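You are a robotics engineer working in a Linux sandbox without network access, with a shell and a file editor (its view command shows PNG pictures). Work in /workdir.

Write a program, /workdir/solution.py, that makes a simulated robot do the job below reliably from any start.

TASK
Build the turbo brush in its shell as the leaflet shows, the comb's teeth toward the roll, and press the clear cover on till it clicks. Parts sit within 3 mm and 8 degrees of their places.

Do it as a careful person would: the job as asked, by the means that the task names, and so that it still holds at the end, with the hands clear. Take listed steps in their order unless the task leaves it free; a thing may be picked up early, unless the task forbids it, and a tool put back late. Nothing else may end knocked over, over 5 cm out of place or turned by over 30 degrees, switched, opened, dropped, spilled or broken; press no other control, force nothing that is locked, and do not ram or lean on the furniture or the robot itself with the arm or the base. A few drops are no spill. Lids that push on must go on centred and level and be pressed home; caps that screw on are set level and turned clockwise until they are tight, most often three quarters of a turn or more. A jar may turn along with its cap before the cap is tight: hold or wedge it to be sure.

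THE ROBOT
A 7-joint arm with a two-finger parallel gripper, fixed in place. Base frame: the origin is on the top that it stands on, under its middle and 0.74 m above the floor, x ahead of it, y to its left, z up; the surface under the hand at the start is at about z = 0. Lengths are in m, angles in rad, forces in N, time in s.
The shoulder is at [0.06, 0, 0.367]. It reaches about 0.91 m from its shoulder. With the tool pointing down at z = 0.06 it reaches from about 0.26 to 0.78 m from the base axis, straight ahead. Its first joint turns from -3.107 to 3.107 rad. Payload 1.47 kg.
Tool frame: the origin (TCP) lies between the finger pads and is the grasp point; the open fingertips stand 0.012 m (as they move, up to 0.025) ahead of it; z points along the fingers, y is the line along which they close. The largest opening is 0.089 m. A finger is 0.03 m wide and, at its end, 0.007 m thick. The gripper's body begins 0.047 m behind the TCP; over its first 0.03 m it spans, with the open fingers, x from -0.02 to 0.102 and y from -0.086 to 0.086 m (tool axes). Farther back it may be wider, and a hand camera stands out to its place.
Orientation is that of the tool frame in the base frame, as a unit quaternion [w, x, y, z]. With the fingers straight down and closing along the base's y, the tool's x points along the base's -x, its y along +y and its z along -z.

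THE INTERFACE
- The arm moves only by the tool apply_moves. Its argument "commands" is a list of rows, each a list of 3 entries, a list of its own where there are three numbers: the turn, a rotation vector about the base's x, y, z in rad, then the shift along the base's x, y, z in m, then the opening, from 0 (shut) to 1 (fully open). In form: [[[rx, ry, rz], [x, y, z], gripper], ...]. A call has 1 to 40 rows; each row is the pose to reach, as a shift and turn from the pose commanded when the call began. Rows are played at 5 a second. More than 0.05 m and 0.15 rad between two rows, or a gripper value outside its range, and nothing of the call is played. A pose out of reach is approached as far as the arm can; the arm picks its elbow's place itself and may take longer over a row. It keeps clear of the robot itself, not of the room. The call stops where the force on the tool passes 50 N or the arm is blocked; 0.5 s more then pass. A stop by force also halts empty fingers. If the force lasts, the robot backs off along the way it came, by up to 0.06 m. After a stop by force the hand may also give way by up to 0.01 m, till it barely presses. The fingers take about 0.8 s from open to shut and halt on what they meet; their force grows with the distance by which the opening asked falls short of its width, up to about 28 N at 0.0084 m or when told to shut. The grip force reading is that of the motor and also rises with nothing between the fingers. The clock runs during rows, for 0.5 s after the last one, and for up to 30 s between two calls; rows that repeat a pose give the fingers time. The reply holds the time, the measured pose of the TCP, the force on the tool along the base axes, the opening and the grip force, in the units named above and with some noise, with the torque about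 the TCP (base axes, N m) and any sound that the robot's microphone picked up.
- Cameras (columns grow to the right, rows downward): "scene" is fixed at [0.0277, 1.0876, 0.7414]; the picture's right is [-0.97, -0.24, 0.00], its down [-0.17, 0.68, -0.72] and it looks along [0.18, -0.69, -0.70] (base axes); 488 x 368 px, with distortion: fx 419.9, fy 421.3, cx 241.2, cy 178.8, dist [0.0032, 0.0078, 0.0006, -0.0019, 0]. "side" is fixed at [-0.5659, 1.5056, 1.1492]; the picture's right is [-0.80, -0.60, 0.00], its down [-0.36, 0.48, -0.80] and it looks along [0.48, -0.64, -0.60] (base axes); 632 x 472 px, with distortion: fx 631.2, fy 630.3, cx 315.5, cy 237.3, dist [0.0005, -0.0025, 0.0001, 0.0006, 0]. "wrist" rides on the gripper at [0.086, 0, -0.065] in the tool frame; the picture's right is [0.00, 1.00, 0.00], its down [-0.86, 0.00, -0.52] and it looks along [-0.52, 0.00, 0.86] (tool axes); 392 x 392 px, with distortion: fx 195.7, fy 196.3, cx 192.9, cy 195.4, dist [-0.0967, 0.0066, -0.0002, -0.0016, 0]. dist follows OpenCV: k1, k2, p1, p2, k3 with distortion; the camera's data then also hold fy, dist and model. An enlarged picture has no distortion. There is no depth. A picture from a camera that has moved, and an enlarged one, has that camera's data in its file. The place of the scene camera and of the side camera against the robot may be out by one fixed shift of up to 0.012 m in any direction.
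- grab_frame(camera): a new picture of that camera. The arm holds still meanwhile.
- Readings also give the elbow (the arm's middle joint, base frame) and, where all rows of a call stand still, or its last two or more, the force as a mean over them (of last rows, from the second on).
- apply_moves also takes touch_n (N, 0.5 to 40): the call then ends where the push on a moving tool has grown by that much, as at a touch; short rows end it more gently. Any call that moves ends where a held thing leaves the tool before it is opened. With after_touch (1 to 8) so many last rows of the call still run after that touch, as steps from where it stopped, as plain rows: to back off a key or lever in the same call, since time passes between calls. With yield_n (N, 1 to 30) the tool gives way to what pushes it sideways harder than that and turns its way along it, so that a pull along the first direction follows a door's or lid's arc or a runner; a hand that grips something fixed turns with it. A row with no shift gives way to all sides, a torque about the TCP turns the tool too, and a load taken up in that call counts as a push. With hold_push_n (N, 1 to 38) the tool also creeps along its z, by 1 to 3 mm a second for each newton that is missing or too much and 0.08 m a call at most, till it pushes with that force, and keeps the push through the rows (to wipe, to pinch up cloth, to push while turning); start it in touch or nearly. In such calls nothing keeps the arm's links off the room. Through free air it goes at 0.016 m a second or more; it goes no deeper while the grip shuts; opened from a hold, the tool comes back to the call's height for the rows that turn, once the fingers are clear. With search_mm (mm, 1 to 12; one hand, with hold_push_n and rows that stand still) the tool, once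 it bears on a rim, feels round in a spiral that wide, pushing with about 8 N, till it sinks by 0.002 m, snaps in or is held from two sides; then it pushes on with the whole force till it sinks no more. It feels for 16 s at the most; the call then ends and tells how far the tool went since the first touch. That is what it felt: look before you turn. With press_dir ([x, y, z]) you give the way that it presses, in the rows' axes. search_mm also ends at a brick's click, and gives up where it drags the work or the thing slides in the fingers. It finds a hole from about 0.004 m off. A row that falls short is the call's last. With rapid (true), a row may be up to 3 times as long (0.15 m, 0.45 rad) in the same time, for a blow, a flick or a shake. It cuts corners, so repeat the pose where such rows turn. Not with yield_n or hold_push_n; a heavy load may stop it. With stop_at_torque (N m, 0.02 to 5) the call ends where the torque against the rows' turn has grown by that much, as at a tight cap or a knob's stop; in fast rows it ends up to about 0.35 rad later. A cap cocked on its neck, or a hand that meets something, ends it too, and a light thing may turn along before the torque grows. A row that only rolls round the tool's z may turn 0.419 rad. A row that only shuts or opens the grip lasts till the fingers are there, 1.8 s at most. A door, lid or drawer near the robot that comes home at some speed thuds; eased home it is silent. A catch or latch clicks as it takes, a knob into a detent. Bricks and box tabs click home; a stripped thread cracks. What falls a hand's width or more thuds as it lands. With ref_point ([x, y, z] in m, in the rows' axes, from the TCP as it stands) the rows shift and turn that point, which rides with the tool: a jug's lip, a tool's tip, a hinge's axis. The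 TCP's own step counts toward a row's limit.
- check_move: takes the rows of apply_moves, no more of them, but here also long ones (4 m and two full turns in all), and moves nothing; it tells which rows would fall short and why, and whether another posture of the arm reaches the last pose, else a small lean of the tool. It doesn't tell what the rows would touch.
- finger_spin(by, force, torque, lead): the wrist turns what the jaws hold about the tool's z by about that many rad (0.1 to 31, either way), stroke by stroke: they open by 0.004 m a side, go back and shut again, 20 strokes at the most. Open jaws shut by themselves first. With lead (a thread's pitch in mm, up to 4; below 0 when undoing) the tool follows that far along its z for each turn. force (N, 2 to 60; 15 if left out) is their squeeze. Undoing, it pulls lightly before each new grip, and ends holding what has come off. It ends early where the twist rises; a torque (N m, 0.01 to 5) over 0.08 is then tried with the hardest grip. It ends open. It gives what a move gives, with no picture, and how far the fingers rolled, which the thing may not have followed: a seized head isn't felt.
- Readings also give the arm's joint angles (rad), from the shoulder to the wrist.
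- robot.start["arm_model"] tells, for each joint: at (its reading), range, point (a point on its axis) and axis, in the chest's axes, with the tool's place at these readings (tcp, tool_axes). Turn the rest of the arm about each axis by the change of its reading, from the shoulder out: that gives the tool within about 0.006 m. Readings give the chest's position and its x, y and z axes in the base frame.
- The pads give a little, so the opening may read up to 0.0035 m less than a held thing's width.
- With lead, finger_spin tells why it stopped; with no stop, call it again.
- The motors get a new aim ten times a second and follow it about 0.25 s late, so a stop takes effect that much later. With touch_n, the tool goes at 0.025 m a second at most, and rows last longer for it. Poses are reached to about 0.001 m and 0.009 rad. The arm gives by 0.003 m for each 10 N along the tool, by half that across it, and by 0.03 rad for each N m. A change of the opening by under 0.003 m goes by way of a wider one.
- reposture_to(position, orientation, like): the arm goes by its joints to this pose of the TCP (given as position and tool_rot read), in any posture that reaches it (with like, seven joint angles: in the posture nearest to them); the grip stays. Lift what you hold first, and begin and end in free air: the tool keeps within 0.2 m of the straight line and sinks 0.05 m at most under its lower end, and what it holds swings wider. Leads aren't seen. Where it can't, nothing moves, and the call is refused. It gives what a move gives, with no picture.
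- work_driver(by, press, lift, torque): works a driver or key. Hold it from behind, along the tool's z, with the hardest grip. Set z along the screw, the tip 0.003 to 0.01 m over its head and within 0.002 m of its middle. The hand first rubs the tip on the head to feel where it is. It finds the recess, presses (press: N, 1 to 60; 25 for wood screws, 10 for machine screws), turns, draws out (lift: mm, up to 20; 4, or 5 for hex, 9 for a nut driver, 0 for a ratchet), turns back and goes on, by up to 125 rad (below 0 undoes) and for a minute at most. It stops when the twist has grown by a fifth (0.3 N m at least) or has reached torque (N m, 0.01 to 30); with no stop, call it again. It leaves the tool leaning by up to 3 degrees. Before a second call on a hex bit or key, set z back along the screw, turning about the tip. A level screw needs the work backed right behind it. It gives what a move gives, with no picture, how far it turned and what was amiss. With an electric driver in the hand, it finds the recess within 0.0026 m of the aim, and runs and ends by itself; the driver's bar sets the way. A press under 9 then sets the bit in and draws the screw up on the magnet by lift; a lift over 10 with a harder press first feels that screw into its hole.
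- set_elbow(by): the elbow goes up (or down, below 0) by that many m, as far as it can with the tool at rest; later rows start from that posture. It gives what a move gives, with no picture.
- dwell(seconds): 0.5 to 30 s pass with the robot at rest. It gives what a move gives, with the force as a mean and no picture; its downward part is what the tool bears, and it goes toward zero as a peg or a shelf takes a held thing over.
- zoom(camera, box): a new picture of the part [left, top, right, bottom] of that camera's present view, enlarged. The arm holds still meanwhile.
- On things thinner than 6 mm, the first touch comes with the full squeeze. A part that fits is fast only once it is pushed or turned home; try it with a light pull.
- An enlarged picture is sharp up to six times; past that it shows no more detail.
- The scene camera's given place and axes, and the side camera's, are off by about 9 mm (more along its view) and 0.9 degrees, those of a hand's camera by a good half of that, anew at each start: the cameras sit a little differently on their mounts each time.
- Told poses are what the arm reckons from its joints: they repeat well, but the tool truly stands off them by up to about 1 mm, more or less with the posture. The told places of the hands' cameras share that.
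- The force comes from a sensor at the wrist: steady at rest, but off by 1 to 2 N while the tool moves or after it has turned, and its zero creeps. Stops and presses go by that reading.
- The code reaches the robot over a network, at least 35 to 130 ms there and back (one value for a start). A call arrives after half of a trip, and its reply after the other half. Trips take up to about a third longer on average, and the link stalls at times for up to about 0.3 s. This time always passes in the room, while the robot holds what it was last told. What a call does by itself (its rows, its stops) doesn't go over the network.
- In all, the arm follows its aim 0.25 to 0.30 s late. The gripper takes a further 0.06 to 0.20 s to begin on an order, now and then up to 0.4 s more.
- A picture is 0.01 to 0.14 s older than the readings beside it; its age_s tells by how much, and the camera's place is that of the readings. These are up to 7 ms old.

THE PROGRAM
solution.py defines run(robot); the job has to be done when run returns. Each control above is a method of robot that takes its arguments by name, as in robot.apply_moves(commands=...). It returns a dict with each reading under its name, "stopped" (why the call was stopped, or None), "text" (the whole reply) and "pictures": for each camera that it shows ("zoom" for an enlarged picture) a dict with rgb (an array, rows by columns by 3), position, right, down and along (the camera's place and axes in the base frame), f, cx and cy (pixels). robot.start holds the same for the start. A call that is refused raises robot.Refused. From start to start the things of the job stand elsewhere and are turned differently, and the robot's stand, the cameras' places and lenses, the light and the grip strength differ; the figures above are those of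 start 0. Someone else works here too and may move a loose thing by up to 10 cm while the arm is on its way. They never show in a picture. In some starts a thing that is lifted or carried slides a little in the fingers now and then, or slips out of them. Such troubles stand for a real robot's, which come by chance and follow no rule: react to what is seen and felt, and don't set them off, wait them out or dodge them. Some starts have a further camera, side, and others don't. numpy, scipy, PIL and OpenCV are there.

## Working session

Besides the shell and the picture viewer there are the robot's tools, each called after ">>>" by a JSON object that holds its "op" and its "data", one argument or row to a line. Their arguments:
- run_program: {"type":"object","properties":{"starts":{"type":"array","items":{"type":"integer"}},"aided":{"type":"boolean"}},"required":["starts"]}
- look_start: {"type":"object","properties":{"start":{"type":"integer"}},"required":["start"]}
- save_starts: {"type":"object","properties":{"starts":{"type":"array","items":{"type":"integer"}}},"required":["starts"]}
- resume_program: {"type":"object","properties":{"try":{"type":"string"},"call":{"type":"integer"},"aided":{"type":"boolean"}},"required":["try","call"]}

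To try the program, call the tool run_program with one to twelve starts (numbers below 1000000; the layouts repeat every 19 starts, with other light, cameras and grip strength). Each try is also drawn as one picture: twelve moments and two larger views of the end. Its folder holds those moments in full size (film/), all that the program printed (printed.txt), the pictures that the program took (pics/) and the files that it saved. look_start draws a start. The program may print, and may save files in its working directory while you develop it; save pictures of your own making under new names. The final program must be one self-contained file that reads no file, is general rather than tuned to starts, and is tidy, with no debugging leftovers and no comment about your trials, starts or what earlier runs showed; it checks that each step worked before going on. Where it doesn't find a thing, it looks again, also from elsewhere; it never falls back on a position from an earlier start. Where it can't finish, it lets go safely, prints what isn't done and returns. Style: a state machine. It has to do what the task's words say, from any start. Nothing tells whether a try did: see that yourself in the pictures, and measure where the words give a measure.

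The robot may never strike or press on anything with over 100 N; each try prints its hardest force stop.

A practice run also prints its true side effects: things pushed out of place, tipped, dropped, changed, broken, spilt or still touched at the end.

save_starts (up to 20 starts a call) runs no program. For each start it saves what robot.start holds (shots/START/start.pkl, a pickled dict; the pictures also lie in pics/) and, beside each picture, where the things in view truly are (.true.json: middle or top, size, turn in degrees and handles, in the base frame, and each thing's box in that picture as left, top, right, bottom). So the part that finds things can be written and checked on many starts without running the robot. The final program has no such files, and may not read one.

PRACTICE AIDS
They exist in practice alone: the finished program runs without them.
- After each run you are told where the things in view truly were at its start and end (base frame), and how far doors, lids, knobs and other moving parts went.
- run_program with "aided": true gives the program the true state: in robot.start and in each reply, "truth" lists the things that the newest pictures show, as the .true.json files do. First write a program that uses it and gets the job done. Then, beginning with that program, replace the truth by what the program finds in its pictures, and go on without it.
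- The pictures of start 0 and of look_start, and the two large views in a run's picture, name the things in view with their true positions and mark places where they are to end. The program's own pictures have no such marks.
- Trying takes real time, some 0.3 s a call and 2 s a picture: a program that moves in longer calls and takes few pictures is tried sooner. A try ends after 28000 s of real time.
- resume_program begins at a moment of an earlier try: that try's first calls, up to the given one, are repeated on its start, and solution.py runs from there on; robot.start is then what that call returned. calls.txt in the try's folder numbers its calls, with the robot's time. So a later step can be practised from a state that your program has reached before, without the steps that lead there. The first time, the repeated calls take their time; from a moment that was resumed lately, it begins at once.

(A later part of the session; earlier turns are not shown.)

```bash
cd /workdir/dev; cat src/30_vision*
```

```text
# ---------------------------------------------------------------------------------------------
# Fitting models to pictures
# ---------------------------------------------------------------------------------------------

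# How far off a pose may be: three shifts in mm and three turns in degrees.
ANYWHERE, ON_LEVEL, IN_HAND = (10, 10, 10, 15, 15, 15), (10, 10, 0.02, 0.02, 0.02, 10), (0.6, 0.3, 1.2, 0.5, 1.5, 0.5)
PADS = shift(z=19)
NEUTRAL = np.array([0.17, -0.1])
# log(red / green), log(blue / green) and log brightness against the table's, then their spreads:
# along the way from neutral to that tint, across it, and in brightness.
PALETTE = {'table': (0.0, 0.0, -0.1, 0.04, 0.025, 0.5), 'clear': (0.15, 0.04, -0.1, 0.03, 0.035, 0.35),
           'dark': (0.15, -0.06, -0.7, 0.035, 0.035, 0.4), 'grey': (0.155, -0.07, 0.22, 0.02, 0.02, 0.3),
           'white': (0.19, -0.135, 0.4, 0.025, 0.025, 0.45), 'wood': (0.37, -0.43, -0.05, 0.08, 0.035, 0.45),
           'brass': (0.36, -0.76, -0.35, 0.22, 0.08, 0.5), 'orange': (0.82, -0.85, -0.55, 0.25, 0.16, 0.5),
           'red': (1.05, -0.11, -0.8, 0.28, 0.07, 0.5), 'purple': (0.5, 0.5, -0.55, 0.22, 0.08, 0.5),
           'green': (-0.48, -0.76, -0.9, 0.28, 0.2, 0.55)}


class Optics:
    """What is known of the hand camera: how it sits off its told place, and the table's colour in it."""

    def __init__(self):
        self.error, self.table = np.eye(4), None


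class View:
    """An undistorted picture, the camera that took it, and the hand as it stood then."""

    def __init__(self, picture, optics, tool=None, hand=None):
        self.image = picture['rgb'].astype(np.float32)
        self.size = np.array(self.image.shape[1::-1])
        self.focal, self.middle = picture['f'], np.array([picture['cx'], picture['cy']])
        self.told = told_camera(picture)
        self.optics, self.tool, self.hands = optics, tool, [hand] * (hand is not None)

    @property
    def camera(self):
        return self.told @ self.optics.error

    def colours(self):
        """For each colour of the palette, how likely each pixel is to show it, from 0 to 255."""
        logs = np.log((cv2.GaussianBlur(self.image, (0, 0), 1.0) + 8) / (self.optics.table + 8).astype(np.float32))
        red, blue, light = logs[..., 0] - logs[..., 1], logs[..., 2] - logs[..., 1], logs.mean(2)
        odds = {}
        for name, (mean_red, mean_blue, mean_light, along, across, shade) in PALETTE.items():
            cos, sin = unit(np.array([mean_red, mean_blue]) - NEUTRAL).tolist()
            r, b = red - mean_red, blue - mean_blue
            misfit = ((cos * r + sin * b) / along) ** 2 + ((cos * b - sin * r) / across) ** 2 + ((light - mean_light) / shade) ** 2
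            odds[name] = (1 + misfit / 8) ** -5.5 / (along * across) ** 0.5
        total = sum(odds.values()) + 0.02
        return {name: (255 * odds[name] / total).astype(np.uint8) for name in odds}

    def open_pixels(self, bodies):
        """1 for the pixels that neither the hand nor one of the bodies covers, else 0."""
        mask = np.ones(self.image.shape[:2], np.uint8)
        for body in bodies + self.hands:
            model = body.model
            for solid, colour in [(model.corners, model.main_colour)] if model.spins else zip(model.solids, model.colours):
                pixels, depth = self.project(carry(body.pose_in(self), solid))
                if colour != 'clear' and depth.max() > 20:
                    cv2.fillConvexPoly(mask, cv2.convexHull(np.clip(pixels, -3e4, 3e4).astype(np.int32)), 0)
        return cv2.erode(mask, np.ones((5, 5), np.uint8))

    def project(self, points):
        local = carry(inverse(self.camera), points)
        depth = np.maximum(local[..., 2], 1.0)
        return local[..., :2] / depth[..., None] * self.focal + self.middle, depth

    def on_level(self, pixels, height):
        """Where the rays through the pixels meet a level plane."""
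        camera = self.camera
        rays = (np.asarray(pixels) - self.middle) / self.focal @ camera[:3, :2].T + camera[:3, 2]
        return camera[:3, 3] + rays * (height - camera[2, 3]) / np.minimum(rays[..., 2:], -1e-3)

    def sees(self, points, bodies, margin=3):
        """Which points lie in the picture with neither the hand nor one of the bodies in front."""
        pixels, _ = self.project(points)
        seen = np.all((pixels > margin) & (pixels < self.size - 1 - margin), axis=1)
        for body in bodies + self.hands:
            if seen.any():
                back = inverse(body.pose_in(self))
                seen[seen] = ~body.model.hides(carry(back, points[seen]), carry(back, self.camera[:3, 3]))
        return seen

    def edges_of(self, body, others):
        """The body's visible edge points, their pixels, the picture's normals there, and mm per pixel."""
        pose = body.pose_in(self)
        outline = body.model.outline(carry(inverse(pose), self.camera[:3, 3]))
        points, along = carry(pose, outline[:, 0]), outline[:, 1] @ pose[:3, :3].T
        seen = self.sees(points, [body] + others)
        points, along = points[seen], along[seen]
        pixels, depth = self.project(points)
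        tangent = unit(self.project(points + 0.1 * along)[0] - pixels)
        return points, pixels, tangent[:, ::-1] * [1, -1], depth / self.focal

    def edges_near(self, pixels, normals, span):
        """The four clearest edges on a line across each pixel: their offsets and clearness, 0 to 1."""
        steps = np.arange(-span, span + 1)
        line = pixels[:, None] + steps[:, None] * normals[:, None]
        sideways = 1.5 * normals[:, None, ::-1] * [1, -1]
        profile = sum(sample(self.image, line + k * sideways) for k in (-1, 0, 1)) / 3
        slope = np.linalg.norm(gaussian_filter1d(profile, 1.0, axis=1, order=1, mode='nearest'), axis=2)
        before, here, after = slope[:, :-2], slope[:, 1:-1], slope[:, 2:]
        contrast = np.where((here > before) & (here >= after), here / np.sqrt(profile[:, 1:-1].mean(2) + 20), 0)
        offsets = steps[1:-1] + (after - before) / np.maximum(4 * here - 2 * (before + after), 1e-6)
        best = np.argsort(-contrast, axis=1)[:, :4]
        contrast = np.take_along_axis(contrast, best, 1)
        clearness = contrast ** 4 / (contrast ** 4 + 0.25 ** 4) * np.minimum(0.5 + contrast / 3, 1)
        return np.where(contrast > 0, np.take_along_axis(offsets, best, 1), 0), clearness


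def told_camera(picture):
    pose = shift(*1000 * np.array(picture['position']))
    axes = np.array([picture['right'], picture['down'], picture['along']]).T
    pose[:3, :3] = Rotation.from_matrix(axes).as_matrix()
    return pose


def stitch(pictures):
    """One picture out of overlapping enlargements that were taken from the same place."""
    spans = np.array([(np.array([(0, 0), np.subtract(p['rgb'].shape[1::-1], 1)]) - (p['cx'], p['cy'])) / p['f'] for p in pictures])
    low, high = spans[:, 0].min(0), spans[:, 1].max(0)
    low = np.where(spans[:, 0] < low + 0.35, spans[:, 0], -np.inf).max(0)
    high = np.where(spans[:, 1] > high - 0.35, spans[:, 1], np.inf).min(0)
    focal = 0.9 * max(picture['f'] for picture in pictures)
    rgb = np.zeros((*((high - low) * focal).astype(int)[::-1], 3), np.uint8)
    for picture, span in sorted(zip(pictures, spans), key=lambda pair: pair[0]['f']):
        scale = np.c_[np.eye(2) * focal / picture['f'], (span[0] - low) * focal]
        cv2.warpAffine(picture['rgb'], scale, rgb.shape[1::-1], rgb, cv2.INTER_CUBIC, cv2.BORDER_TRANSPARENT)
    return {**pictures[0], 'rgb': rgb, 'f': focal, 'cx': -low[0] * focal, 'cy': -low[1] * focal}


def table_colour(views):
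    """The colour of the table, which is the bluest large area in the pictures."""
    colours = np.vstack([cv2.resize(view.image, None, fx=0.1, fy=0.1, interpolation=cv2.INTER_AREA).reshape(-1, 3) for view in views])
    colours = colours[colours.min(1) > 30]
    tints = np.log((colours[:, [0, 2]] + 8) / (colours[:, [1]] + 8))
    chosen = np.argsort(tints[:, 1] - tints[:, 0])[int(0.85 * len(tints)):]
    for _ in range(4):
        chosen = np.linalg.norm(tints - np.median(tints[chosen], axis=0), axis=1) < 0.06
    return np.exp(np.insert(np.median(tints[chosen], axis=0), 1, 0)) * (np.median(colours[chosen, 1]) + 8) - 8


def sample(image, pixels, border=cv2.BORDER_REPLICATE):
    return cv2.remap(image, pixels.astype(np.float32), None, cv2.INTER_LINEAR, borderMode=border)


def edge_terms(view, body, others, reach):
    """For each visible edge point: how it moves across its edge with the body's pose and with the
    camera's, the picture's edges within reach (all in mm), their clearness and the blur."""
    points, pixels, normals, scale = view.edges_of(body, others)
    if len(points) < 4:
        return None
    offsets, clearness = view.edges_near(pixels, normals, int(np.clip(reach / np.median(scale), 2, 50)) + 2)
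    camera = view.camera
    local = carry(inverse(camera), points)
    across = np.c_[normals, -(normals * local[:, :2]).sum(1) / local[:, 2]]
    to_body = inverse(body.pose_in(view)) @ camera
    by_body = across @ to_body[:3, :3].T
    rates = np.c_[by_body, np.cross(carry(to_body, local), by_body), -across, -np.cross(local, across)]
    return rates, offsets * scale[:, None], clearness, np.hypot(0.2, 0.6 * scale)


def firmness(doubt, body=None):
    """The weight that holds a pose where it is. A doubt is about the body's own axes, or those of the pads that hold it."""
    weights = np.diag(np.r_[doubt[:3], np.radians(doubt[3:])] ** -2.0)
    if body and body.held:
        pose = inverse(PADS) @ body.pose
        axes = pose[:3, :3]
        rates = np.block([[axes, np.cross(pose[:3, 3], axes.T).T], [0 * axes, axes]])
        weights = rates.T @ weights @ rates
    weights[3, 3] += 1e8 * bool(body and body.model.spins)
    return weights


def refine(bodies, views, others, reach, doubt, camera_doubt=None):
    """Moves the bodies till their edges lie on those of the pictures. With camera_doubt the camera's error is fitted too."""
    count = 6 * len(bodies)
    stiffness = block_diag(*[firmness(doubt, body) for body in bodies], firmness(camera_doubt or (1e-6,) * 6))
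    total = np.zeros(count + 6)
    for width in np.geomspace(reach, 0.5, int(np.log2(reach / 0.5) * 1.3) + 2):
        rows = []
        for view, (index, body) in itertools.product(views, enumerate(bodies)):
            terms = edge_terms(view, body, [other for other in [*bodies, *others] if other is not body], width * 1.5)
            if terms:
                rates = np.zeros((len(terms[0]), count + 6))
                rates[:, 6 * index:6 * index + 6], rates[:, count:] = terms[0][:, :6], terms[0][:, 6:]
                rows.append((rates, *terms[1:], np.full(len(rates), body.model.step / 8)))
        if not rows:
            return
        rates, offsets, clearness, blur, share = (np.concatenate(column) for column in zip(*rows))
        step = np.zeros(count + 6)
        for spread in np.geomspace(width / 1.5, width / 4, 6):
            sigma = np.hypot(spread, blur)
            match = clearness * np.exp(-0.5 * ((offsets - (rates @ step)[:, None]) / sigma[:, None]) ** 2)
            match *= (share / sigma ** 2 / (match.sum(1) + 0.25))[:, None]
            step = np.linalg.solve((rates.T * match.sum(1)) @ rates + stiffness, rates.T @ (match * offsets).sum(1) - stiffness @ total)
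        total += step
        for index, body in enumerate(bodies):
            body.pose = body.pose @ twist(step[6 * index:6 * index + 6])
        if camera_doubt:
            views[0].optics.error = views[0].optics.error @ twist(step[count:])


def drift_of(landmark, view, others):
    """The small move that takes a body from where it is known to be to where this picture shows it."""
    seen = Body(landmark.model, landmark.pose)
    refine([seen], [view], [other for other in others if other is not landmark], 2.0, (0.7, 0.7, 0.4, 0.1, 0.1, 0.2))
    return seen.pose @ inverse(landmark.pose)


def edge_hits(body, views, others):
    """For each visible edge point of the body, how well the pictures bear it out, from 0 to 1."""
    hits = [np.empty(0)]
    for view in views:
        terms = edge_terms(view, body, [other for other in others if other is not body], 1.0)
        if terms:
            _, offsets, clearness, blur = terms
            hits.append((clearness * np.exp(-0.5 * (offsets / (1.5 * blur[:, None])) ** 2)).max(1))
    return np.concatenate(hits)


def edge_support(body, views, others=()):
    """The share of the body's visible edges that the pictures bear out."""
    hits = edge_hits(body, views, others)
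    return float(hits.sum() / (len(hits) + body.model.sharp.sum() // 25 + 5) / body.model.contrast)


def colour_support(body, views, others=()):
    """The share of the body's visible faces of its main colour that the pictures show in that colour."""
    model, hits, weights = body.model, [0.0], [5.0]
    skin = thinned(model.skin[model.skin_colour == model.main_colour], 400)
    for view in views:
        pose = body.pose_in(view)
        points = carry(pose, skin[:, 0])
        facing = (unit(view.camera[:3, 3] - points) * (skin[:, 1] @ pose[:3, :3].T)).sum(1)
        seen = (facing > 0.2) & view.sees(points, [body] + [other for other in others if other is not body])
        if seen.any():
            hits += list(sample(view.colours[model.main_colour], view.project(points[None, seen])[0])[0] / 255)
            weights += list(facing[seen])
    return float(np.average(hits, weights=weights))


def likeness(body, views, others=()):
    return edge_support(body, views, others) * min(1.0, colour_support(body, views, others) / 0.6)


def evidence(body, views, others):
    """A measure to choose between poses of one thing: unlike likeness, it grows with each edge that a pose explains."""
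    return (edge_hits(body, views, others) - 0.35 * body.model.contrast).sum() * colour_support(body, views, others)


def colour_peaks(model, beliefs, middle, radius, heights):
    """Points where several views agree on a patch of the model's main colour, the best first."""
    size = 0.8 * np.ptp(model.skin[model.skin_colour == model.main_colour, 0], axis=0).max()
    cell = max(2.0, size / 12)
    steps = np.arange(-radius, radius, cell)
    grid = np.stack(np.meshgrid(heights, middle[1] + steps, middle[0] + steps, indexing='ij')[::-1], -1)
    total, count = np.zeros(grid.shape[:3], np.float32), np.full(grid.shape[:3], 0.3, np.float32)
    for view, belief in beliefs:
        for level, points in enumerate(grid):
            shown = sample(belief[model.main_colour], view.project(points)[0], cv2.BORDER_CONSTANT)
            total[level] += (shown + 0.5) * (shown != 0)
            count[level] += shown != 0
    near, far = (np.array([cv2.GaussianBlur(level, (0, 0), blur * size / cell) for level in total / count]) for blur in (0.3, 0.9))
    strength, level = (near - far).max(0), (near - far).argmax(0)
    rows, columns = np.nonzero((strength == cv2.dilate(strength, np.ones((13, 13)))) & (strength > max(0.04, 0.25 * strength.max())))
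    order = np.argsort(-strength[rows, columns])
    return grid[level[rows, columns], rows, columns][order]


def colour_fit(model, poses, beliefs, steps, level):
    """Shifts and turns each pose till the model covers most of its own colours; gives the best first."""
    chosen = thinned(np.flatnonzero(np.isin(model.skin_colour, list(PALETTE)) & (model.skin[:, 1, 2] > (-0.5 if level else -2))), 260)
    skin, colours = model.skin[chosen].astype(np.float32), model.skin_colour[chosen]
    lowest = -(model.corners @ poses[:, 2, :3].T).min(0)
    for step in steps:
        points, normals = (skin[:, k] @ poses[:, :3, :3].transpose(0, 2, 1) for k in (0, 1))
        ways = np.stack([*np.eye(3)[:, None, None] + 0 * points, np.cross((0, 0, 1 / model.radius), points)], 1)
        points = points + poses[:, None, :3, 3]
        trials = points[:, None] + step * np.concatenate([ways, -ways, 0 * ways[:, :1]], 1)
        scores = np.zeros((len(poses), 9))
        for view, belief in beliefs:
            facing = np.maximum((unit(view.camera[:3, 3] - points) * normals).sum(2), 0)
            pixels = view.project(trials)[0].reshape(-1, len(skin), 2)
            for colour in set(colours):
                shown = sample(belief[colour], pixels[:, colours == colour], cv2.BORDER_CONSTANT)
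                scores += (shown.reshape(*scores.shape, -1) * facing[:, None, colours == colour]).sum(2)
        ahead, back, here = scores[:, :4], scores[:, 4:8], scores[:, 8:]
        moves = step * np.clip((ahead - back) / np.maximum(4 * here - 2 * (ahead + back), 1e-3), -1, 1) * (1, 1, not level, 1)
        poses[:, :3, 3] += moves[:, :3]
        poses[:, :3, :3] = Rotation.from_rotvec(moves[:, 3:] * (0, 0, 1 / model.radius)).as_matrix() @ poses[:, :3, :3]
        poses[:, 2, 3] = np.maximum(poses[:, 2, 3], lowest)
    return poses[np.argsort(-scores.max(1))]


def settle(body, views, others, doubt=ANYWHERE, reach=4.0):
    """Refines the body's pose. Teeth, ribs and bristles fit in several places, so it tries those too."""
    others = [other for other in others if other is not body]
    refine([body], views, others, reach, doubt)
    pivot = shift(*body.model.centre)
    jolts = [(shift(side * step), 1.5) for step in (1.7, 3.4, 5) for side in (1, -1)]
    jolts += [(pivot @ turn(axis, side * 7) @ inverse(pivot), 3.0) for axis in 'xyz' for side in (1, -1)
              if doubt[3 + 'xyz'.index(axis)] > 1 and not (axis == 'x' and body.model.spins)]
    best, untried = evidence(body, views, others), list(jolts)
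    while untried:
        jolt, reach = untried.pop(0)
        trial = Body(body.model, body.pose @ jolt)
        refine([trial], views, others, reach, doubt)
        score = evidence(trial, views, others)
        if score > best + 0.03 * abs(best) + 0.5:
            body.pose, best, untried = trial.pose, score, list(jolts)
    return body


def settle_any_way_round(body, views, others, doubt=ANYWHERE):
    """The body settled, or the same turned end for end or upside down if the pictures speak for that."""
    model = body.model
    pivot = shift(*(0, 0, 15) if model is COMB else model.patch)
    flip = pivot @ turn('y' if model is BLOCK else 'z', 180) @ inverse(pivot)
    best = evidence(settle(body, views, others, doubt), views, others)
    for _ in range(3):
        twin = settle(Body(model, body.pose @ flip), views, others, doubt)
        score = evidence(twin, views, others)
        if score < best + 0.03 * abs(best):
            break
        body, best = twin, score
    return body


def search(model, rests, views, middle, radius, known, hiding, level=False):
    """The likeliest body of that model near middle, and its likeness.

    rests are the ways in which it may lie, known the other bodies, and hiding those of them whose
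    pixels tell nothing of it. A level body stands flat on the table."""
    beliefs = []
    for view in views:
        mask = view.open_pixels(hiding).astype(np.float32)
        beliefs.append((view, {colour: (view.colours[colour] / np.float32(255) - 0.5) * mask
                               for colour in set(model.colours) & set(PALETTE)}))
    stride, doubt, found = min(model.radius / 3, 16), ON_LEVEL if level else ANYWHERE, []

    def weigh(pose):
        body = Body(model, pose)
        refine([body], views, known, max(5.0, model.radius / 10), np.minimum(doubt, (10, 10, 10, *0.5 + 15 * np.abs(pose[2, :3]))))
        return body, likeness(body, views, known) * (body.corners[:, 2].min() > -12)

    for peak in colour_peaks(model, beliefs, middle, radius, [model.patch[2]] if level else [6, 18, 30, 42])[:5]:
        poses = np.array([turn('z', yaw) @ rest for rest in rests for yaw in range(0, 360, 20)])
        poses[:, :3, 3] = peak - poses[:, :3, :3] @ model.patch
        seeing, distinct = [pair for pair in beliefs if pair[0].sees(peak[None], [], -60)[0]], []
        for pose in colour_fit(model, poses, seeing, [stride] * (6 if level else 3) + [stride / 2] * 2, level):
            if len(distinct) < 2 * len(rests) and all(model.apart(pose, other)[1] > 25 or abs(pose[2, 0] - other[2, 0]) > 0.1
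                                                      for other in distinct):
                distinct.append(pose)
        poses = colour_fit(model, np.array(distinct), seeing, np.geomspace(stride, 1, 8), level)
        if colour_support(Body(model, poses[0]), views, known) > 0.3:
            found += map(weigh, poses)
    if not found:
        return None, 0.0
    best = settle_any_way_round(max(found, key=lambda pair: pair[1])[0], views, known, doubt)
    return best, likeness(best, views, known)


def locate(expected, rests, views, others):
    """The body as close pictures show it, at or near the place where it is expected."""
    body = settle_any_way_round(expected, views, others)
    if views and likeness(body, views, others) < 0.6:
        found, _ = search(body.model, rests, views, body.middle, 50, others, [])
        body = max(filter(None, (body, found)), key=lambda option: evidence(option, views, others))
    return body
```

```bash
cd /workdir/dev; cat dbg.py; cat lq.sh lg.sh sub.py replay.py t_plan.py x3.py x4.py ov.py; ls /workdir /workdir/*/ | head -80
```

```text
# ------------------------------------------------------------------ dev only
import time as _time, pickle as _pickle, traceback as _tb, builtins as _bi, sys as _sys, os as _os
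np.set_printoptions(suppress=True, precision=2, linewidth=220)
_J = [None]; _PANS = [None]; _N = [0]; _T0 = _time.time(); _F = [None]
DROPS = {}
def _rel(pose):
    sh = _J[0].scene.shell
    p = pose if sh is None else inverse(sh.pose) @ pose
    return untwist(p) * [1, 1, 1, 57.3, 57.3, 57.3]
def _log(*a):
    for f in _F: _bi.print(f'[{_N[0]} t{_J[0].arm.reading["time"]:.0f} r{_time.time()-_T0:.0f}]', *a, file=f, flush=True)
def print(*a):
    _log('!!', *a, _S[:] or ''); _S.clear(); _bi.print(f'[{_N[0]}]', str(a[0])[:90])
class _Robot:
    def __init__(s, r): s._r = r; s.start = r.start; s.Refused = r.Refused; s.truth = None
    def __getattr__(s, name):
        f = getattr(s._r, name)
        def g(**k):
            _N[0] += 1
            try: r = f(**k)
            except s.Refused as e:
                _log('    refused', name, str(e)[:200], _J[0].arm.joints, np.array(k.get('like', 0)), _J[0].arm.tool[:3, 3].round(), 1e3 * np.array(k.get('position', 0))); raise
            if 'truth' in r: s.truth = r['truth']
            if name in ('apply_moves', 'reposture_to') and _J[0] and (VERBOSE or r['stopped'] or 'heard' in r['text']):
                sh = _J[0].scene.shell; P = np.eye(4) if sh is None else inverse(sh.pose)
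                _log('   ', name[:5], {a: b for a, b in k.items() if a not in ('commands', 'position', 'orientation', 'like', 'press_dir')}, carry(P, 1e3 * np.array(r['position'])), 'F', P[:3, :3] @ r['force'], 'T', P[:3, :3] @ r['wrist_torque'], round(r['finger_gap'] * 1e3, 1), (r['stopped'] or '')[:70], [l for l in r['text'].splitlines() if l.startswith('heard')] or '')
            return r
        return g
VERBOSE = False
def _wrap_state(name):
    f = getattr(Job, name)
    def g(self):
        global VERBOSE
        VERBOSE = name in _VERB
        if name in ('look', 'survey', 'plan'): _pickle.dump(_snapshot(self), open(f'job{_N[0]}.pkl', 'wb'))
        p = self.part; t0 = _time.process_time()
        if name == 'set_down' and DROPS.get(p.name) is not None:
            off = DROPS.pop(p.name); _log('practice drop', off); sh = self.scene.shell.pose
            self.arm.move(shift(z=40) @ self.arm.aim, shift(*sh[:3, :3] @ off) @ shift(z=40) @ self.arm.aim)
            self.arm.set_gap(self.arm.gap + 25); self.arm.set_gap(0)
        try: r = f(self)
        except Setback:
            _S.append(f'gap {self.arm.gap:.1f}'); raise
        extra = ''
        if name == 'calibrate': extra = f'shell {untwist(self.scene.shell.pose)*[1,1,1,57.3,57.3,57.3]} err {untwist(self.arm.optics.error)*[1,1,1,1e3,1e3,1e3]} '
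        if name in ('survey', 'calibrate'): extra += ' '.join(f'{q.name[-5:]} {_rel(q.body.pose)[:3].round() if q.body else None}' for q in self.scene.parts if not q.seated) + f' boards {[_rel(b.pose)[:2].round() for b in self.scene.boards]}'
        if name == 'look' and p.body: extra = f'{_rel(p.body.pose)} off seat {np.round(p.model.apart(p.body.pose, self.scene.seat(p)), 1)}'
        if name == 'review': extra = ' '.join(str(np.round(q.model.apart(q.body.pose, self.scene.seat(q)), 1)) + '-+'[q.seated] for q in self.scene.parts[:-1] if q.body)
        if name == 'pick': extra = f'gap {self.arm.gap:.1f}'
        if name == 'plan' and self.move and r is State.PICK:
            m = self.move; extra = f'cost {m.cost:.1f} w {m.grip.width:.1f}{" rough" * m.grip.rough} seat {self.to_seat} grip {untwist(m.grip.pose)[:3]} lean {np.degrees(np.arccos(-0.99999*m.pick.tool[2,2])):.0f} {np.degrees(np.arccos(-0.99999*m.site.stance(m.grip.shut).tool[2,2])):.0f} to {_rel(m.site.pose)[:3].round()}'
        _log(name.upper(), p.name[-12:] if p else '', extra, _S[:] or '', '->', r.name, f'cpu {_time.process_time()-t0:.0f}'); _S.clear()
        return r
    setattr(Job, name, g)
_VERB = ('set_down', 'press'); _S = []
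def _snapshot(j):
    return dict(pans=_PANS[0], mount=j.arm.mount, err=j.arm.optics.error, table=j.arm.optics.table, shell=j.scene.shell.pose, large=[b.pose for b in j.scene.large], boards=[(b.model is COMB_BOARD, b.pose) for b in j.scene.boards], parts=[(p.seated, p.body and p.body.pose) for p in j.scene.parts], shunned=list(j.shunned))
for _s in State:
    if _s is not State.DONE: _wrap_state(_s.name.lower())
_K = [0]
def _overlay(tag, view, bodies, others=()):
    k = 2 if view.size[0] < 600 else 1
    im = cv2.resize((255 * (view.image[..., ::-1] / 255) ** 0.7).astype(np.uint8), None, fx=k, fy=k, interpolation=cv2.INTER_CUBIC)
    for n, b in enumerate(bodies):
        for u, v in (view.edges_of(b, [o for o in [*bodies, *others] if o is not b])[1] + 0.5) * k - 0.5:
            cv2.circle(im, (int(u * 16), int(v * 16)), 14, [(0, 0, 255), (0, 255, 0), (255, 0, 255), (0, 255, 255), (255, 255, 0)][n % 5], -1, cv2.LINE_AA, 4)
    _K[0] += 1; cv2.imwrite(f'o{_N[0]:03d}_{_K[0]}_{tag}.jpg', im)
_like = likeness; _depth = [0]
def _top(f, tag):
    def g(*a, **k):
        _depth[0] += 1
        try: r = f(*a, **k)
        finally: _depth[0] -= 1
        if not _depth[0]:
            body, sc, views = (r[0], r[1], a[2]) if tag == 'search' else (r, _like(r, a[2], a[3]), a[2]) if tag == 'locate' else (a[0], r, a[1])
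            if tag == 'like' and _sys._getframe(1).f_code.co_name == 'look': return r
            _S.append(f'{tag[:3]} {sc:.2f}')
            if body and views and views[0].size[0] < 600:
                for v in views: _overlay(tag, v, [body])
        return r
    return g
likeness, search, locate = _top(likeness, 'like'), _top(search, 'search'), _top(locate, 'locate')
_lih = Job.look_in_hand
def _lih2(self):
    before = self.part.body.pose; _last = []
    po = self.arm.picture_of
    self.arm.picture_of = lambda *a: (_last.append(po(*a)), _last[-1])[1]
    try: return _lih(self)
    finally:
        del self.arm.picture_of
        b = self.part.body
        _S.append(f'hand {_es(b, _last, self.scene.others()):.2f} {(untwist(inverse(PADS) @ b.pose @ inverse(before) @ PADS) * [1,1,1,57.3,57.3,57.3]).round(1)}')
        _overlay('hand', _last[0], [b], self.scene.others())
_es = edge_support
def _es2(body, views, others=()):
    r = _es(body, views, others)
    if _sys._getframe(1).f_code.co_name == 'pick': _S.append(f'edge {r:.2f}'); _overlay('pick', views[0], [body], others)
    return r
edge_support = _es2
Job.look_in_hand = _lih2
_dof = drift_of
def drift_of(landmark, view, others):
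    r = _dof(landmark, view, others)
    _S.append(f'drift {carry(r, landmark.middle) - landmark.middle} {_es(Body(landmark.model, r @ landmark.pose), [view], [o for o in others if o is not landmark]):.2f}')
    return r
_fst = Scene.find_small_things
def _fst2(self):
    _fst(self)
    _PANS[0] = f'/workdir/dev/pans/{_os.getpid()}_{int(_time.time()*1000)}.pkl'
    _pickle.dump([(v.told, v.focal, v.middle, v.image.astype(np.uint8), v.tool) for v in self.panoramas], open(_PANS[0], 'wb'))
    for v in self.panoramas: _overlay('survey', v, self.small() + self.large[1:2])
Scene.find_small_things = _fst2
RESUME = None
def run(robot):
    r = _Robot(robot)
    _F[:] = [open('log.txt', 'w')]
    if RESUME:
        import glob
        d = glob.glob(f'/workdir/runs/{RESUME[0]}*')[0]
        r.start = _pickle.load(open(d + '/start.pkl', 'rb'))
    else:
        _pickle.dump({k: robot.start[k] for k in ('arm_model', 'chest position')}, open('start.pkl', 'wb'))
    j = Job(r); _J[0] = j
    if RESUME:
        z = _pickle.load(open(f'{d}/job{RESUME[1]}.pkl', 'rb')); sc = j.scene; _N[0] += RESUME[1]
        _pickle.dump(r.start, open('start.pkl', 'wb'))
        j.arm.optics.error, j.arm.optics.table, j.arm.mount = z['err'], z['table'], z['mount']; j.arm.opening = j.arm.gap
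        sc.shell = Body(SHELL_ON_BOARD, z['shell']); sc.large = [Body(m, p) for m, p in zip((STAND, LEAFLET, ROOM), z['large'])]
        sc.boards = [Body(COMB_BOARD if c else AXLE_BOARD, p) for c, p in z['boards']]
        for q, (st, pose) in zip(sc.parts, z['parts']): q.seated, q.body = st, None if pose is None else Body(q.model, pose)
        for told, focal, middle, rgb, tool in _pickle.load(open(z['pans'], 'rb')):
            v = View(dict(rgb=rgb, f=focal, cx=middle[0], cy=middle[1], position=told[:3, 3] / 1e3, right=told[:3, 0], down=told[:3, 1], along=told[:3, 2]), j.arm.optics, tool, Body(hand_model(89), np.eye(4), True))
            sc.panoramas.append(v)
        _PANS[0] = z['pans']; sc.find_clutter()
        j.find_shell = lambda: State[RESUME[2]] if len(RESUME) > 2 else State.LOOK
    try: j.run()
    except Exception:
        _log(_tb.format_exc()); raise
#!/bin/bash
# quiet log
W=${W:-220} /workdir/dev/lg.sh "$@" | grep -v "apply {touch_n: 5.0}.*[0-9] $\|LET_GO.*LOOK\|apply {} " | sed 's/drift [^]]*\] [0-9.]*,* *//g; s/ it found no way there; nothing moved//; s/ r[0-9]*\]/]/'
#!/bin/bash
# lg.sh run from to
d=$(ls -d /workdir/runs/$1* | head -1); f=$d/log.txt; [ -f $f ] || f=$d/printed.txt
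sed -E "s/('lik [0-9.]+', ){4,}/.. /g; s/stopped in row ([0-9]+): the force on the tool changed.*/TOUCH \1/; s/ +/ /g; s/'//g; s/ cpu [0-2]$//" $f | awk -v a=${2:-0} -v b=${3:-99999} '{if (match($0,/^\[[0-9]+/)) n=substr($0,2,RLENGTH-1)+0; if (n>=a && n<=b) print}' | cut -c1-${W:-230}
def sub(f,a,b):
    f='/workdir/dev/'+f; s=open(f).read(); assert s.count(a)==1,(f,a[:60],s.count(a)); open(f,'w').write(s.replace(a,b))
def between(f,a,z,b):
    """replace from the start of a up to (not including) z"""
    f='/workdir/dev/'+f; s=open(f).read(); assert s.count(a)==1,(f,a,s.count(a)); i=s.index(a); j=s.index(z,i) if z else len(s); open(f,'w').write(s[:i]+b+s[j:])
from devlib import *
import re
class Replay:
    def __init__(s,name):
        s.d=glob.glob(f'/workdir/runs/{name}*')[0]; s.n=int(s.d.split('start')[-1])
        calls=[int(l.split()[0]) for l in open(s.d+'/calls.txt') if 'zoom' in l]
        files=sorted(glob.glob(s.d+'/pics/*zoom.png'),key=lambda f:int(f.split('/')[-1].split('_')[0]))
        s.files=dict(zip(calls[-len(files):],files)); s.jobs=sorted(int(f.split('job')[-1][:-4]) for f in glob.glob(s.d+'/job*.pkl'))
        s.log=open((glob.glob(s.d+'/log.txt')+[s.d+'/printed.txt'])[0]).read().splitlines()
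    def scene(s,call):
        z=pickle.load(open(f'{s.d}/job{max(j for j in s.jobs if j<=call)}.pkl','rb')); arm=fakearm(s.n%19); sc=Scene(arm)
        arm.optics.error,arm.optics.table,arm.mount=z['err'],z['table'],z['mount']
        sc.shell=Body(SHELL_ON_BOARD,z['shell']); sc.large=[Body(m,p) for m,p in zip((STAND,LEAFLET,ROOM),z['large'])]
        sc.boards=[Body(COMB_BOARD if c else AXLE_BOARD,p) for c,p in z['boards']]
        for q,(st,pose) in zip(sc.parts,z['parts']): q.seated,q.body=st,None if pose is None else Body(q.model,pose)
        if z['pans']:
          for told,focal,middle,rgb,tool in pickle.load(open(z['pans'],'rb')):
            sc.panoramas.append(View(dict(rgb=rgb,f=focal,cx=middle[0],cy=middle[1],position=told[:3,3]/1e3,right=told[:3,0],down=told[:3,1],along=told[:3,2]),arm.optics,tool,Body(hand_model(89),np.eye(4),True)))
        sc.find_clutter(); s.arm=arm; return sc
    def view(s,call,gap=40):
        f=s.files[call]; j=json.load(open(f[:-4]+'.json')); j['rgb']=cv2.imread(f)[...,::-1].copy()
        return View(j,s.arm.optics,told_camera(j)@inverse(s.arm.mount),Body(hand_model(gap),np.eye(4),True))
    def looks(s,word):
        for l in s.log:
            m=re.match(r'\[(\d+) .*?\] LOOK '+word+r' \[([^\]]*)\]',l)
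            if m:
                c=int(m.group(1)); j=max([j for j in s.jobs if j<c]); sc=s.scene(j)
                vs=[s.view(k) for k in s.files if j<k<=c]
                if vs: yield c,sc,vs,sc.shell.pose@twist(np.array(m.group(2).split(),float)/[1,1,1,57.3,57.3,57.3])
from devlib import *
KEY={'first bearing block':'block1','second bearing block':'block2','comb':'comb','brush roll':'roll','gear':'gear','turbine':'turbine','hose neck':'neck','cover':'cover'}
def desc(site,g):
    s=site.stance(g); return f'lean {np.degrees(np.arccos(-s.tool[2,2])):.0f} c{s.cost:.1f} op{(s.opening-g.width)/2:.1f}'
def mkjob(n):
    W=world(n); j=Job(FakeRobot(n)); j.arm.mount=MOUNT; sc=j.scene; S=W['shell'].pose
    sc.shell=Body(SHELL_ON_BOARD,S); sc.large=[W['stand'],W['leaflet'],Body(ROOM,S)]; sc.boards=[W['comb board'],W['axle board']]
    for p in sc.parts: p.body=W[KEY[p.name]]
    sc.panoramas=survey(n)[0]; sc.find_clutter()
    return j
def plan_out(j,legs=4):
    sc=j.scene; part=j.part; line=''; ok=False
    for leg in range(legs):
        t0=time.time(); m=j.choose_move()
        if not m: line+=f' | NONE {time.time()-t0:.0f}s'; break
        seat=m.site.landmark is sc.shell; s=m.pick
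        line+=f' | w{m.grip.width:.0f}{"R"*m.grip.rough} g{m.grip.cost:.1f} [lean {np.degrees(np.arccos(-s.tool[2,2])):.0f} c{s.cost:.1f} op{(s.opening-m.grip.width)/2:.1f}] -> {"seat" if seat else "STOP"+str(carry(inverse(sc.shell.pose),m.site.pose[:3,3]).round())} [{desc(m.site,m.grip.shut)}] {time.time()-t0:.0f}s'
        part.body=Body(part.model,m.site.pose)
        if seat: ok=True; break
    part.body=Body(part.model,sc.seat(part)); part.seated=True
    return ok,line
if __name__=='__main__':
  for n in map(int,sys.argv[1:]):
    j=mkjob(n); out=f'== {n}\n'
    while j.part:
        k=KEY[j.part.name]; r=np.hypot(*(j.part.body.middle[:2]-(60,0))); ok,line=plan_out(j)
        out+=f'  {k:8s} r{r:.0f}'+line+'\n'
    print(out,end='',flush=True)
from t_plan import *
rng=np.random.default_rng(int(sys.argv[1]))
for n in map(int,sys.argv[2:]):
  for case in range(2):
    j=mkjob(n); sc=j.scene
    for p in sc.parts[:2]: p.body=Body(p.model,sc.seat(p)); p.seated=True
    p=j.part; rest=on_table(COMB,p.rests[1+case])
    for _ in range(200):
        pose=sc.shell.pose@shift(rng.uniform(-300,300),rng.uniform(-200,150))@turn('z',rng.uniform(0,360))@rest
        if is_clear(carry(pose,COMB.cloud),sc.small(p)+sc.large,1): break
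    p.body=Body(COMB,pose)
    print(n,case,carry(inverse(sc.shell.pose),p.body.middle).round(),f'r{np.hypot(*(p.body.middle[:2]-(60,0))):.0f}',plan_out(j)[1],flush=True)
from replay import *
from t_plan import desc,plan_out
def job_at(name,call):
    R=Replay(name); sc=R.scene(call); j=Job(FakeRobot(R.n%19)); j.arm=R.arm; j.scene=sc; j.cover=sc.parts[-1]; return j
if __name__=='__main__':
  for call in map(int,sys.argv[2:]):
    j=job_at(sys.argv[1],call); sc=j.scene; part=j.part; S=inverse(sc.shell.pose); part.body=rested(part.body)
    print(call,[(S@p)[:2,3].round() for p in sc.bare_spots(part)],plan_out(j)[1],flush=True)
import sys,glob
sys.path.insert(0,'/workdir/dev')
from mont import mont
d=glob.glob(f'/workdir/runs/{sys.argv[1]}*')[0]; fs=[]
for a in sys.argv[2].split(','):
    x,y=(a.split('-')*2)[:2]
    fs+=[f for f in sorted(glob.glob(d+'/o*.jpg'),key=lambda f:int(f.split('/')[-1].split('_')[1])) if int(x)<=int(f.split('/')[-1][1:].split('_')[0])<=int(y)]
mont(fs[:24],'/workdir/pics/m1.png',int(sys.argv[3]) if len(sys.argv)>3 else 4,int(sys.argv[4]) if len(sys.argv)>4 else 392); print(len(fs))
/workdir:
dev
pics
runs
shots
solution.py
start0

/workdir/dev/:
c1.py
c2.py
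c3.py
c4.py
c6.npy
c7.npy
cal1.py
cal2.py
cal3.py
calib.pkl
col1.py
col2.py
colours.pkl
dbg.py
devlib.py
e1.py
e2.py
e3.py
err10.npy
g_hand.py
g_parts.py
g_parts2.py
g_shell.py
g_shell2.py
kin0.py
lg.sh
lib0.py
lq.sh
meas.py
mk.sh
mont.py
n1.py
ov.py
p1.py
p2.py
p3.py
p4.py
pans
parts.pkl
poses.pkl
pr1.py
pr2.py
q1.py
q2.py
q3.py
q4.py
q5.py
q6.py
replay.py
s1.py
s2.py
shell.pkl
shell2.pkl
src
src_bak1
src_bak2
src_bak3
sub.py
t_plan.py
t_search.py
t_truth.py
tables.pkl
v1.py
v2.py
x1.py
x2.py
x3.py
x4.py

/workdir/pics/:
m1.png
```

```bash
cd /workdir/dev; cat pr2.py; ls -d ../runs/028*; cat ../runs/028*/printed.txt | cut -c1-260 | head -40; for s in 3 11 12; do echo == $s; grep -h refused ../runs/027_start$s/log.txt | cut -c1-260 | head -14; done
```

```text
_tr = Scene.travel
def _probe(self, pose, joints):
    arm = self.arm
    if not any(p.body and p.body.held for p in self.parts): return _tr(self, pose, joints)
    q0, p0 = arm.joints, arm.tool
    _bi.print('from', q0, p0[:3, 3], '\nto  ', joints, pose[:3, 3])
    def go(q, tag):
        ok = arm.swing(arm.forward(q)[0], q); _bi.print(tag, q, ok, arm.joints if ok else '')
        if ok: _bi.print('   back', arm.swing(p0, q0), arm.joints)
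    for f in (1, 0.9, 0.75, 0.5): go(q0 + f * (joints - q0), f'part {f}')
    go(np.r_[joints[:6], q0[6]], 'no roll'); go(np.r_[q0[:6], joints[6]], 'roll only')
    x, y, z, w = Rotation.from_matrix(pose[:3, :3]).as_quat().tolist()
    try: r = arm.robot.reposture_to(position=(pose[:3, 3] / 1000).tolist(), orientation=[w, x, y, z]); _bi.print('no like', r['joint angles'], r['text'][:600])
    except arm.robot.Refused as e: _bi.print('no like', e)
    raise SystemExit
Scene.travel = _probe
../runs/028_start11
from [ 0.21  1.19 -0.03  0.95  0.43  0.56  2.43] [841.9 178.2 127.4] 
to   [ 0.1   0.43  0.    2.2  -1.78  0.05 -1.28] [567.46 111.77 127.06]
part 1 [ 0.1   0.43  0.    2.2  -1.78  0.05 -1.28] False 
part 0.9 [ 0.11  0.5  -0.    2.08 -1.56  0.1  -0.91] False 
part 0.75 [ 0.12  0.62 -0.01  1.89 -1.22  0.18 -0.36] False 
part 0.5 [ 0.15  0.81 -0.01  1.57 -0.67  0.31  0.57] False 
no roll [ 0.1   0.43  0.    2.2  -1.78  0.05  2.43] False 
roll only [ 0.21  1.19 -0.03  0.95  0.43  0.56 -1.28] False 
no like [0.347, 0.469, 0.117, 2.306, 1.166, -0.293, 2.363] time: 176.1
position: [0.5665, 0.1119, 0.1273]
tool_rot: [0.26, 0.0, 0.966, -0.001]
force: [-0.8, 0.4, -0.5]
wrist_torque: [-0.07, -0.14, -0.03]
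finger_gap: 0.016
grasp_force: 22.0
joint angles: [0.347, 0.469, 0.117, 2.306, 1.166, -0.293, 2.363]
elbow: [0.2262, 0.067, 0.6051]
chest position: [-0.0001, 0.0003, 0.367]
chest axes: [[1.0, 0.0, 0.0], [0.0, 1.0, 0.0], [0.0, 0.0, 1.0]]
== 3
[171 t234 r520]     refused reposture_to it found no way there; nothing moved
[173 t238 r525]     refused reposture_to it found no way there; nothing moved
[175 t239 r526]     refused reposture_to it found no way there; nothing moved
[177 t240 r527]     refused reposture_to it found no way there; nothing moved
[179 t244 r531]     refused reposture_to it found no way there; nothing moved
[181 t245 r532]     refused reposture_to it found no way there; nothing moved
[183 t246 r533]     refused reposture_to it found no way there; nothing moved
[187 t248 r537]     refused reposture_to it found no way there; nothing moved
[189 t250 r538]     refused reposture_to it found no way there; nothing moved
[191 t250 r540]     refused reposture_to it found no way there; nothing moved
[193 t254 r544]     refused reposture_to it found no way there; nothing moved
[195 t255 r545]     refused reposture_to it found no way there; nothing moved
[197 t256 r546]     refused reposture_to it found no way there; nothing moved
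[199 t260 r550]     refused reposture_to it found no way there; nothing moved
== 11
[124 t172 r359]     refused reposture_to it found no way there; nothing moved
[126 t173 r361]     refused reposture_to it found no way there; nothing moved
[128 t174 r362]     refused reposture_to it found no way there; nothing moved
[130 t179 r367]     refused reposture_to it found no way there; nothing moved
[132 t180 r369]     refused reposture_to it found no way there; nothing moved
[134 t182 r370]     refused reposture_to it found no way there; nothing moved
[136 t186 r376]     refused reposture_to it found no way there; nothing moved
[138 t188 r377]     refused reposture_to it found no way there; nothing moved
[140 t188 r379]     refused reposture_to it found no way there; nothing moved
[144 t191 r384]     refused reposture_to it found no way there; nothing moved
[146 t192 r386]     refused reposture_to it found no way there; nothing moved
[148 t193 r387]     refused reposture_to it found no way there; nothing moved
[150 t198 r392]     refused reposture_to it found no way there; nothing moved
[152 t199 r394]     refused reposture_to it found no way there; nothing moved
== 12
[376 t560 r1025]     refused reposture_to it found no way there; nothing moved
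[378 t561 r1026]     refused reposture_to it found no way there; nothing moved
[380 t562 r1028]     refused reposture_to it found no way there; nothing moved
[382 t566 r1032]     refused reposture_to it found no way there; nothing moved
[384 t567 r1033]     refused reposture_to it found no way there; nothing moved
[386 t568 r1035]     refused reposture_to it found no way there; nothing moved
[388 t572 r1039]     refused reposture_to it found no way there; nothing moved
[390 t573 r1041]     refused reposture_to it found no way there; nothing moved
[392 t574 r1042]     refused reposture_to it found no way there; nothing moved
[397 t579 r1048]     refused reposture_to it found no way there; nothing moved
[399 t581 r1049]     refused reposture_to it found no way there; nothing moved
[401 t582 r1052]     refused reposture_to it found no way there; nothing moved
[403 t587 r1057]     refused reposture_to it found no way there; nothing moved
[405 t588 r1059]     refused reposture_to it found no way there; nothing moved
```

```bash
cd /workdir/dev; W=200 ./lq.sh 027_start11 100 260 | grep -v refused | head -50; echo; W=200 ./lq.sh 027_start12 350 470 | grep -v refused | head -30; sed -n 120,160p ../runs/027_start11/calls.txt | cut -c1-260
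```

```text
[100 t136] LOOK earing block [-67.51 -45.55 12.92 0.44 -0.89 0.07] off seat [0.5 1. ] [loc 0.86] -> LOOK
[106 t148] LOOK earing block [ 340.72 23.3 0.07 0.04 0.1 -145.17] off seat [282.4 34.8] [loc 0.87] -> PLAN
[112 t148] PLAN earing block cost 1.8 w 16.0 seat True grip [-4.85 0. 41.9 ] lean 30 30 to [ 67. -46. 13.] -> PICK
[121 t171] PICK earing block gap 16.0 [edge 0.84, edge 0.84] -> CARRY
[140 t188] !! CARRY: there is no free way for the arm [hand 0.78 [-0.1 0.2 0.2 0.2 0.1 -0.1], gap 16.0]
[141 t190] RECOVER earing block -> CARRY
[160 t206] !! CARRY: there is no free way for the arm [hand 0.78 [-0.1 0. 0.1 0.1 0.2 -0.1], gap 16.0]
[161 t207] RECOVER earing block -> CARRY
[165 t215] CARRY earing block [hand 0.80 [-0.1 0. 0.1 0. 0.2 -0. ]] -> SET_DOWN
[169 t217] apply {touch_n: 3} [ 73.06 -46.1 54.94] F [-0. -0. 0.6] T [0.01 0.01 0. ] 16.0 TOUCH 12
[171 t222] SET_DOWN earing block [hand 0.80 [ 0. 0. 0.1 -0. -0.1 0. ], hand 0.74 [ 0.1 -0. 0. 0. 0.3 -0. ]] -> LET_GO
[180 t233] LOOK earing block [ 68.19 -46.4 12.82 0.33 -0.01 179.45] off seat [1. 0.6] [loc 0.85] -> LOOK
[180 t233] LOOK comb [204.6 -92.86 9.1 0.27 -0.11 25.15] off seat [205.2 25.1] -> REVIEW
[189 t246] REVIEW comb [0.7 0.7]+ [1.1 1.9]+ [205.2 25.1]- [218.4 0.2]- [268.1 1.7]- [208.6 1.6]- [99.3 39.6]- [
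[195 t255] LOOK comb [204.56 -92.92 9.75 0.43 -0.13 25.18] off seat [205.2 25.2] [loc 0.79] -> PLAN
[201 t255] PLAN comb cost 0.0 w 3.0 seat True grip [-0. 0. 47.29] lean 0 0 to [ -0. -69. 13.] -> PICK
[210 t271] PICK comb gap 2.8 [edge 0.82, edge 0.82] -> CARRY
[214 t277] CARRY comb [hand 0.74 [-0.1 0.5 0.5 -0.3 0.6 -0.4]] -> SET_DOWN
[218 t280] apply {touch_n: 3} [ 3.37 -69.06 72.3 ] F [-0.7 -0.2 0.3] T [ 0.03 -0.11 -0.01] 2.8 
[219 t282] apply {touch_n: 2} [ 5.97 -68.76 72.1 ] F [-0.3 -0.2 -0.8] T [0.02 0.11 0. ] 2.8 TOUCH 8
[220 t284] apply {touch_n: 3} [ 1.07 -68.76 67.4 ] F [ 0.4 -0.4 -0. ] T [-0.01 0.05 0.01] 2.8 
[221 t286] apply {touch_n: 3} [ 1.07 -68.75 60.9 ] F [ 0.2 -0. 0.9] T [-0.02 0.04 0.01] 2.8 TOUCH 5
[223 t289] SET_DOWN comb [hand 0.76 [ 0.1 0. -0.1 0.1 0. -0. ], hand 0.75 [ 0.1 -0. -0. 0.1 -0. 0.1]] -> LET_GO
[232 t300] LOOK comb [ 0.6 -69.11 12.99 -0.31 -0.11 -0.41] off seat [0.6 0.5] [loc 0.79] -> LOOK
[238 t308] LOOK brush roll [-215.73 -13.22 33.83 0.08 -0.03 -0.05] off seat [218.3 0.1] [loc 0.66] -> PLAN
[244 t308] PLAN brush roll cost 2.5 w 32.0 seat True grip [-0. 0. 17.65] lean 10 40 to [ -0. -46. 35.] -> PICK cpu 27
[253 t350] PICK brush roll gap 32.5 [edge 0.64, edge 0.64] -> CARRY
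[257 t357] CARRY brush roll [hand 0.64 [ 0.3 0.2 -0.1 -0. -0.1 0.1]] -> SET_DOWN

[356 t529] LOOK turbine [-242.95 33.68 35.22 0.11 0.02 -7.91] off seat [227.7 7.9] [loc 0.59, loc 0.53] -> PLAN cpu 11
[362 t529] PLAN turbine cost 0.4 w 42.9 seat True grip [19.2 0. 16.42] lean 22 14 to [-16. 11. 36.] -> PICK
[372 t556] PICK turbine gap 42.8 [edge 0.72, edge 0.72] -> CARRY
[392 t574] !! CARRY: there is no free way for the arm [hand 0.80 [-0.4 -0.1 -0. 0. -0. -0.1], gap 42.8]
[393 t576] RECOVER turbine -> CARRY
[413 t595] !! CARRY: there is no free way for the arm [hand 0.80 [-0.2 -0. -0. 0. 0. -0.1], gap 42.8]
[414 t596] RECOVER turbine -> CARRY
[418 t603] CARRY turbine [hand 0.80 [-0.1 0. -0. 0. -0. -0. ]] -> SET_DOWN
[422 t606] apply {touch_n: 3} [ 3.97 9.1 53.87] F [ 0.3 -0.1 0.3] T [ 0.02 0.05 -0.01] 42.8 TOUCH 12
[424 t610] SET_DOWN turbine [hand 0.75 [ 0.1 0. -0. 0. 0.1 -0. ], hand 0.75 [-0. 0. -0. 0. -0.1 -0. ]] -> LET_GO
[433 t623] LOOK turbine [-16.55 10.62 35.97 -0. -0.08 -0. ] off seat [0.5 0.1] [loc 0.75] -> LOOK
[433 t623] LOOK hose neck [-274.05 214.77 21.6 -4.04 9.98 52.85] off seat [309. 38.2] -> REVIEW
[442 t636] REVIEW hose neck [0.8 1.5]+ [1. 0.6]+ [0.4 0.4]+ [1. 0.2]+ [0.9 1.3]+ [0.5 0.3]+ [309. 38.2]- [
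[448 t645] LOOK hose neck [-274.1 213.56 23.86 -4.48 10.53 51.3 ] off seat [308.4 39.8] [loc 0.74] -> PLAN cpu 3
[454 t645] PLAN hose neck cost 0.9 w 35.0 seat True grip [-0. 0. 20.44] lean 11 0 to [-0. 73. 35.] -> PICK
[463 t664] PICK hose neck gap 34.4 [edge 0.73, edge 0.73] -> CARRY
[467 t671] CARRY hose neck [hand 0.69 [ 0.2 -0.1 -0.5 0. 0.6 -0.3]] -> SET_DOWN
120 167.6 s apply_moves
121 170.8 s apply_moves
122 171.9 s dwell
123 171.9 s zoom
124 173.4 s reposture_to
125 174.5 s reposture_to
126 179.4 s apply_moves
127 180.5 s reposture_to
128 181.5 s reposture_to
129 186.4 s apply_moves
130 187.5 s reposture_to
131 188.5 s reposture_to
132 189.6 s dwell
133 190.7 s dwell
134 190.7 s zoom
135 192.1 s reposture_to
136 193.0 s reposture_to
137 197.9 s apply_moves
138 199.1 s reposture_to
139 200.1 s reposture_to
140 204.0 s apply_moves
141 205.0 s reposture_to
142 206.0 s reposture_to
143 207.1 s dwell
144 208.2 s dwell
145 208.2 s zoom
146 212.0 s reposture_to
147 214.8 s apply_moves
148 215.8 s dwell
149 215.9 s zoom
150 217.4 s apply_moves
151 220.5 s apply_moves
152 221.6 s dwell
153 221.7 s zoom
154 223.1 s apply_moves
155 225.3 s apply_moves
156 226.6 s apply_moves
157 228.2 s reposture_to
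158 229.3 s dwell
159 229.3 s zoom
160 232.4 s reposture_to
```

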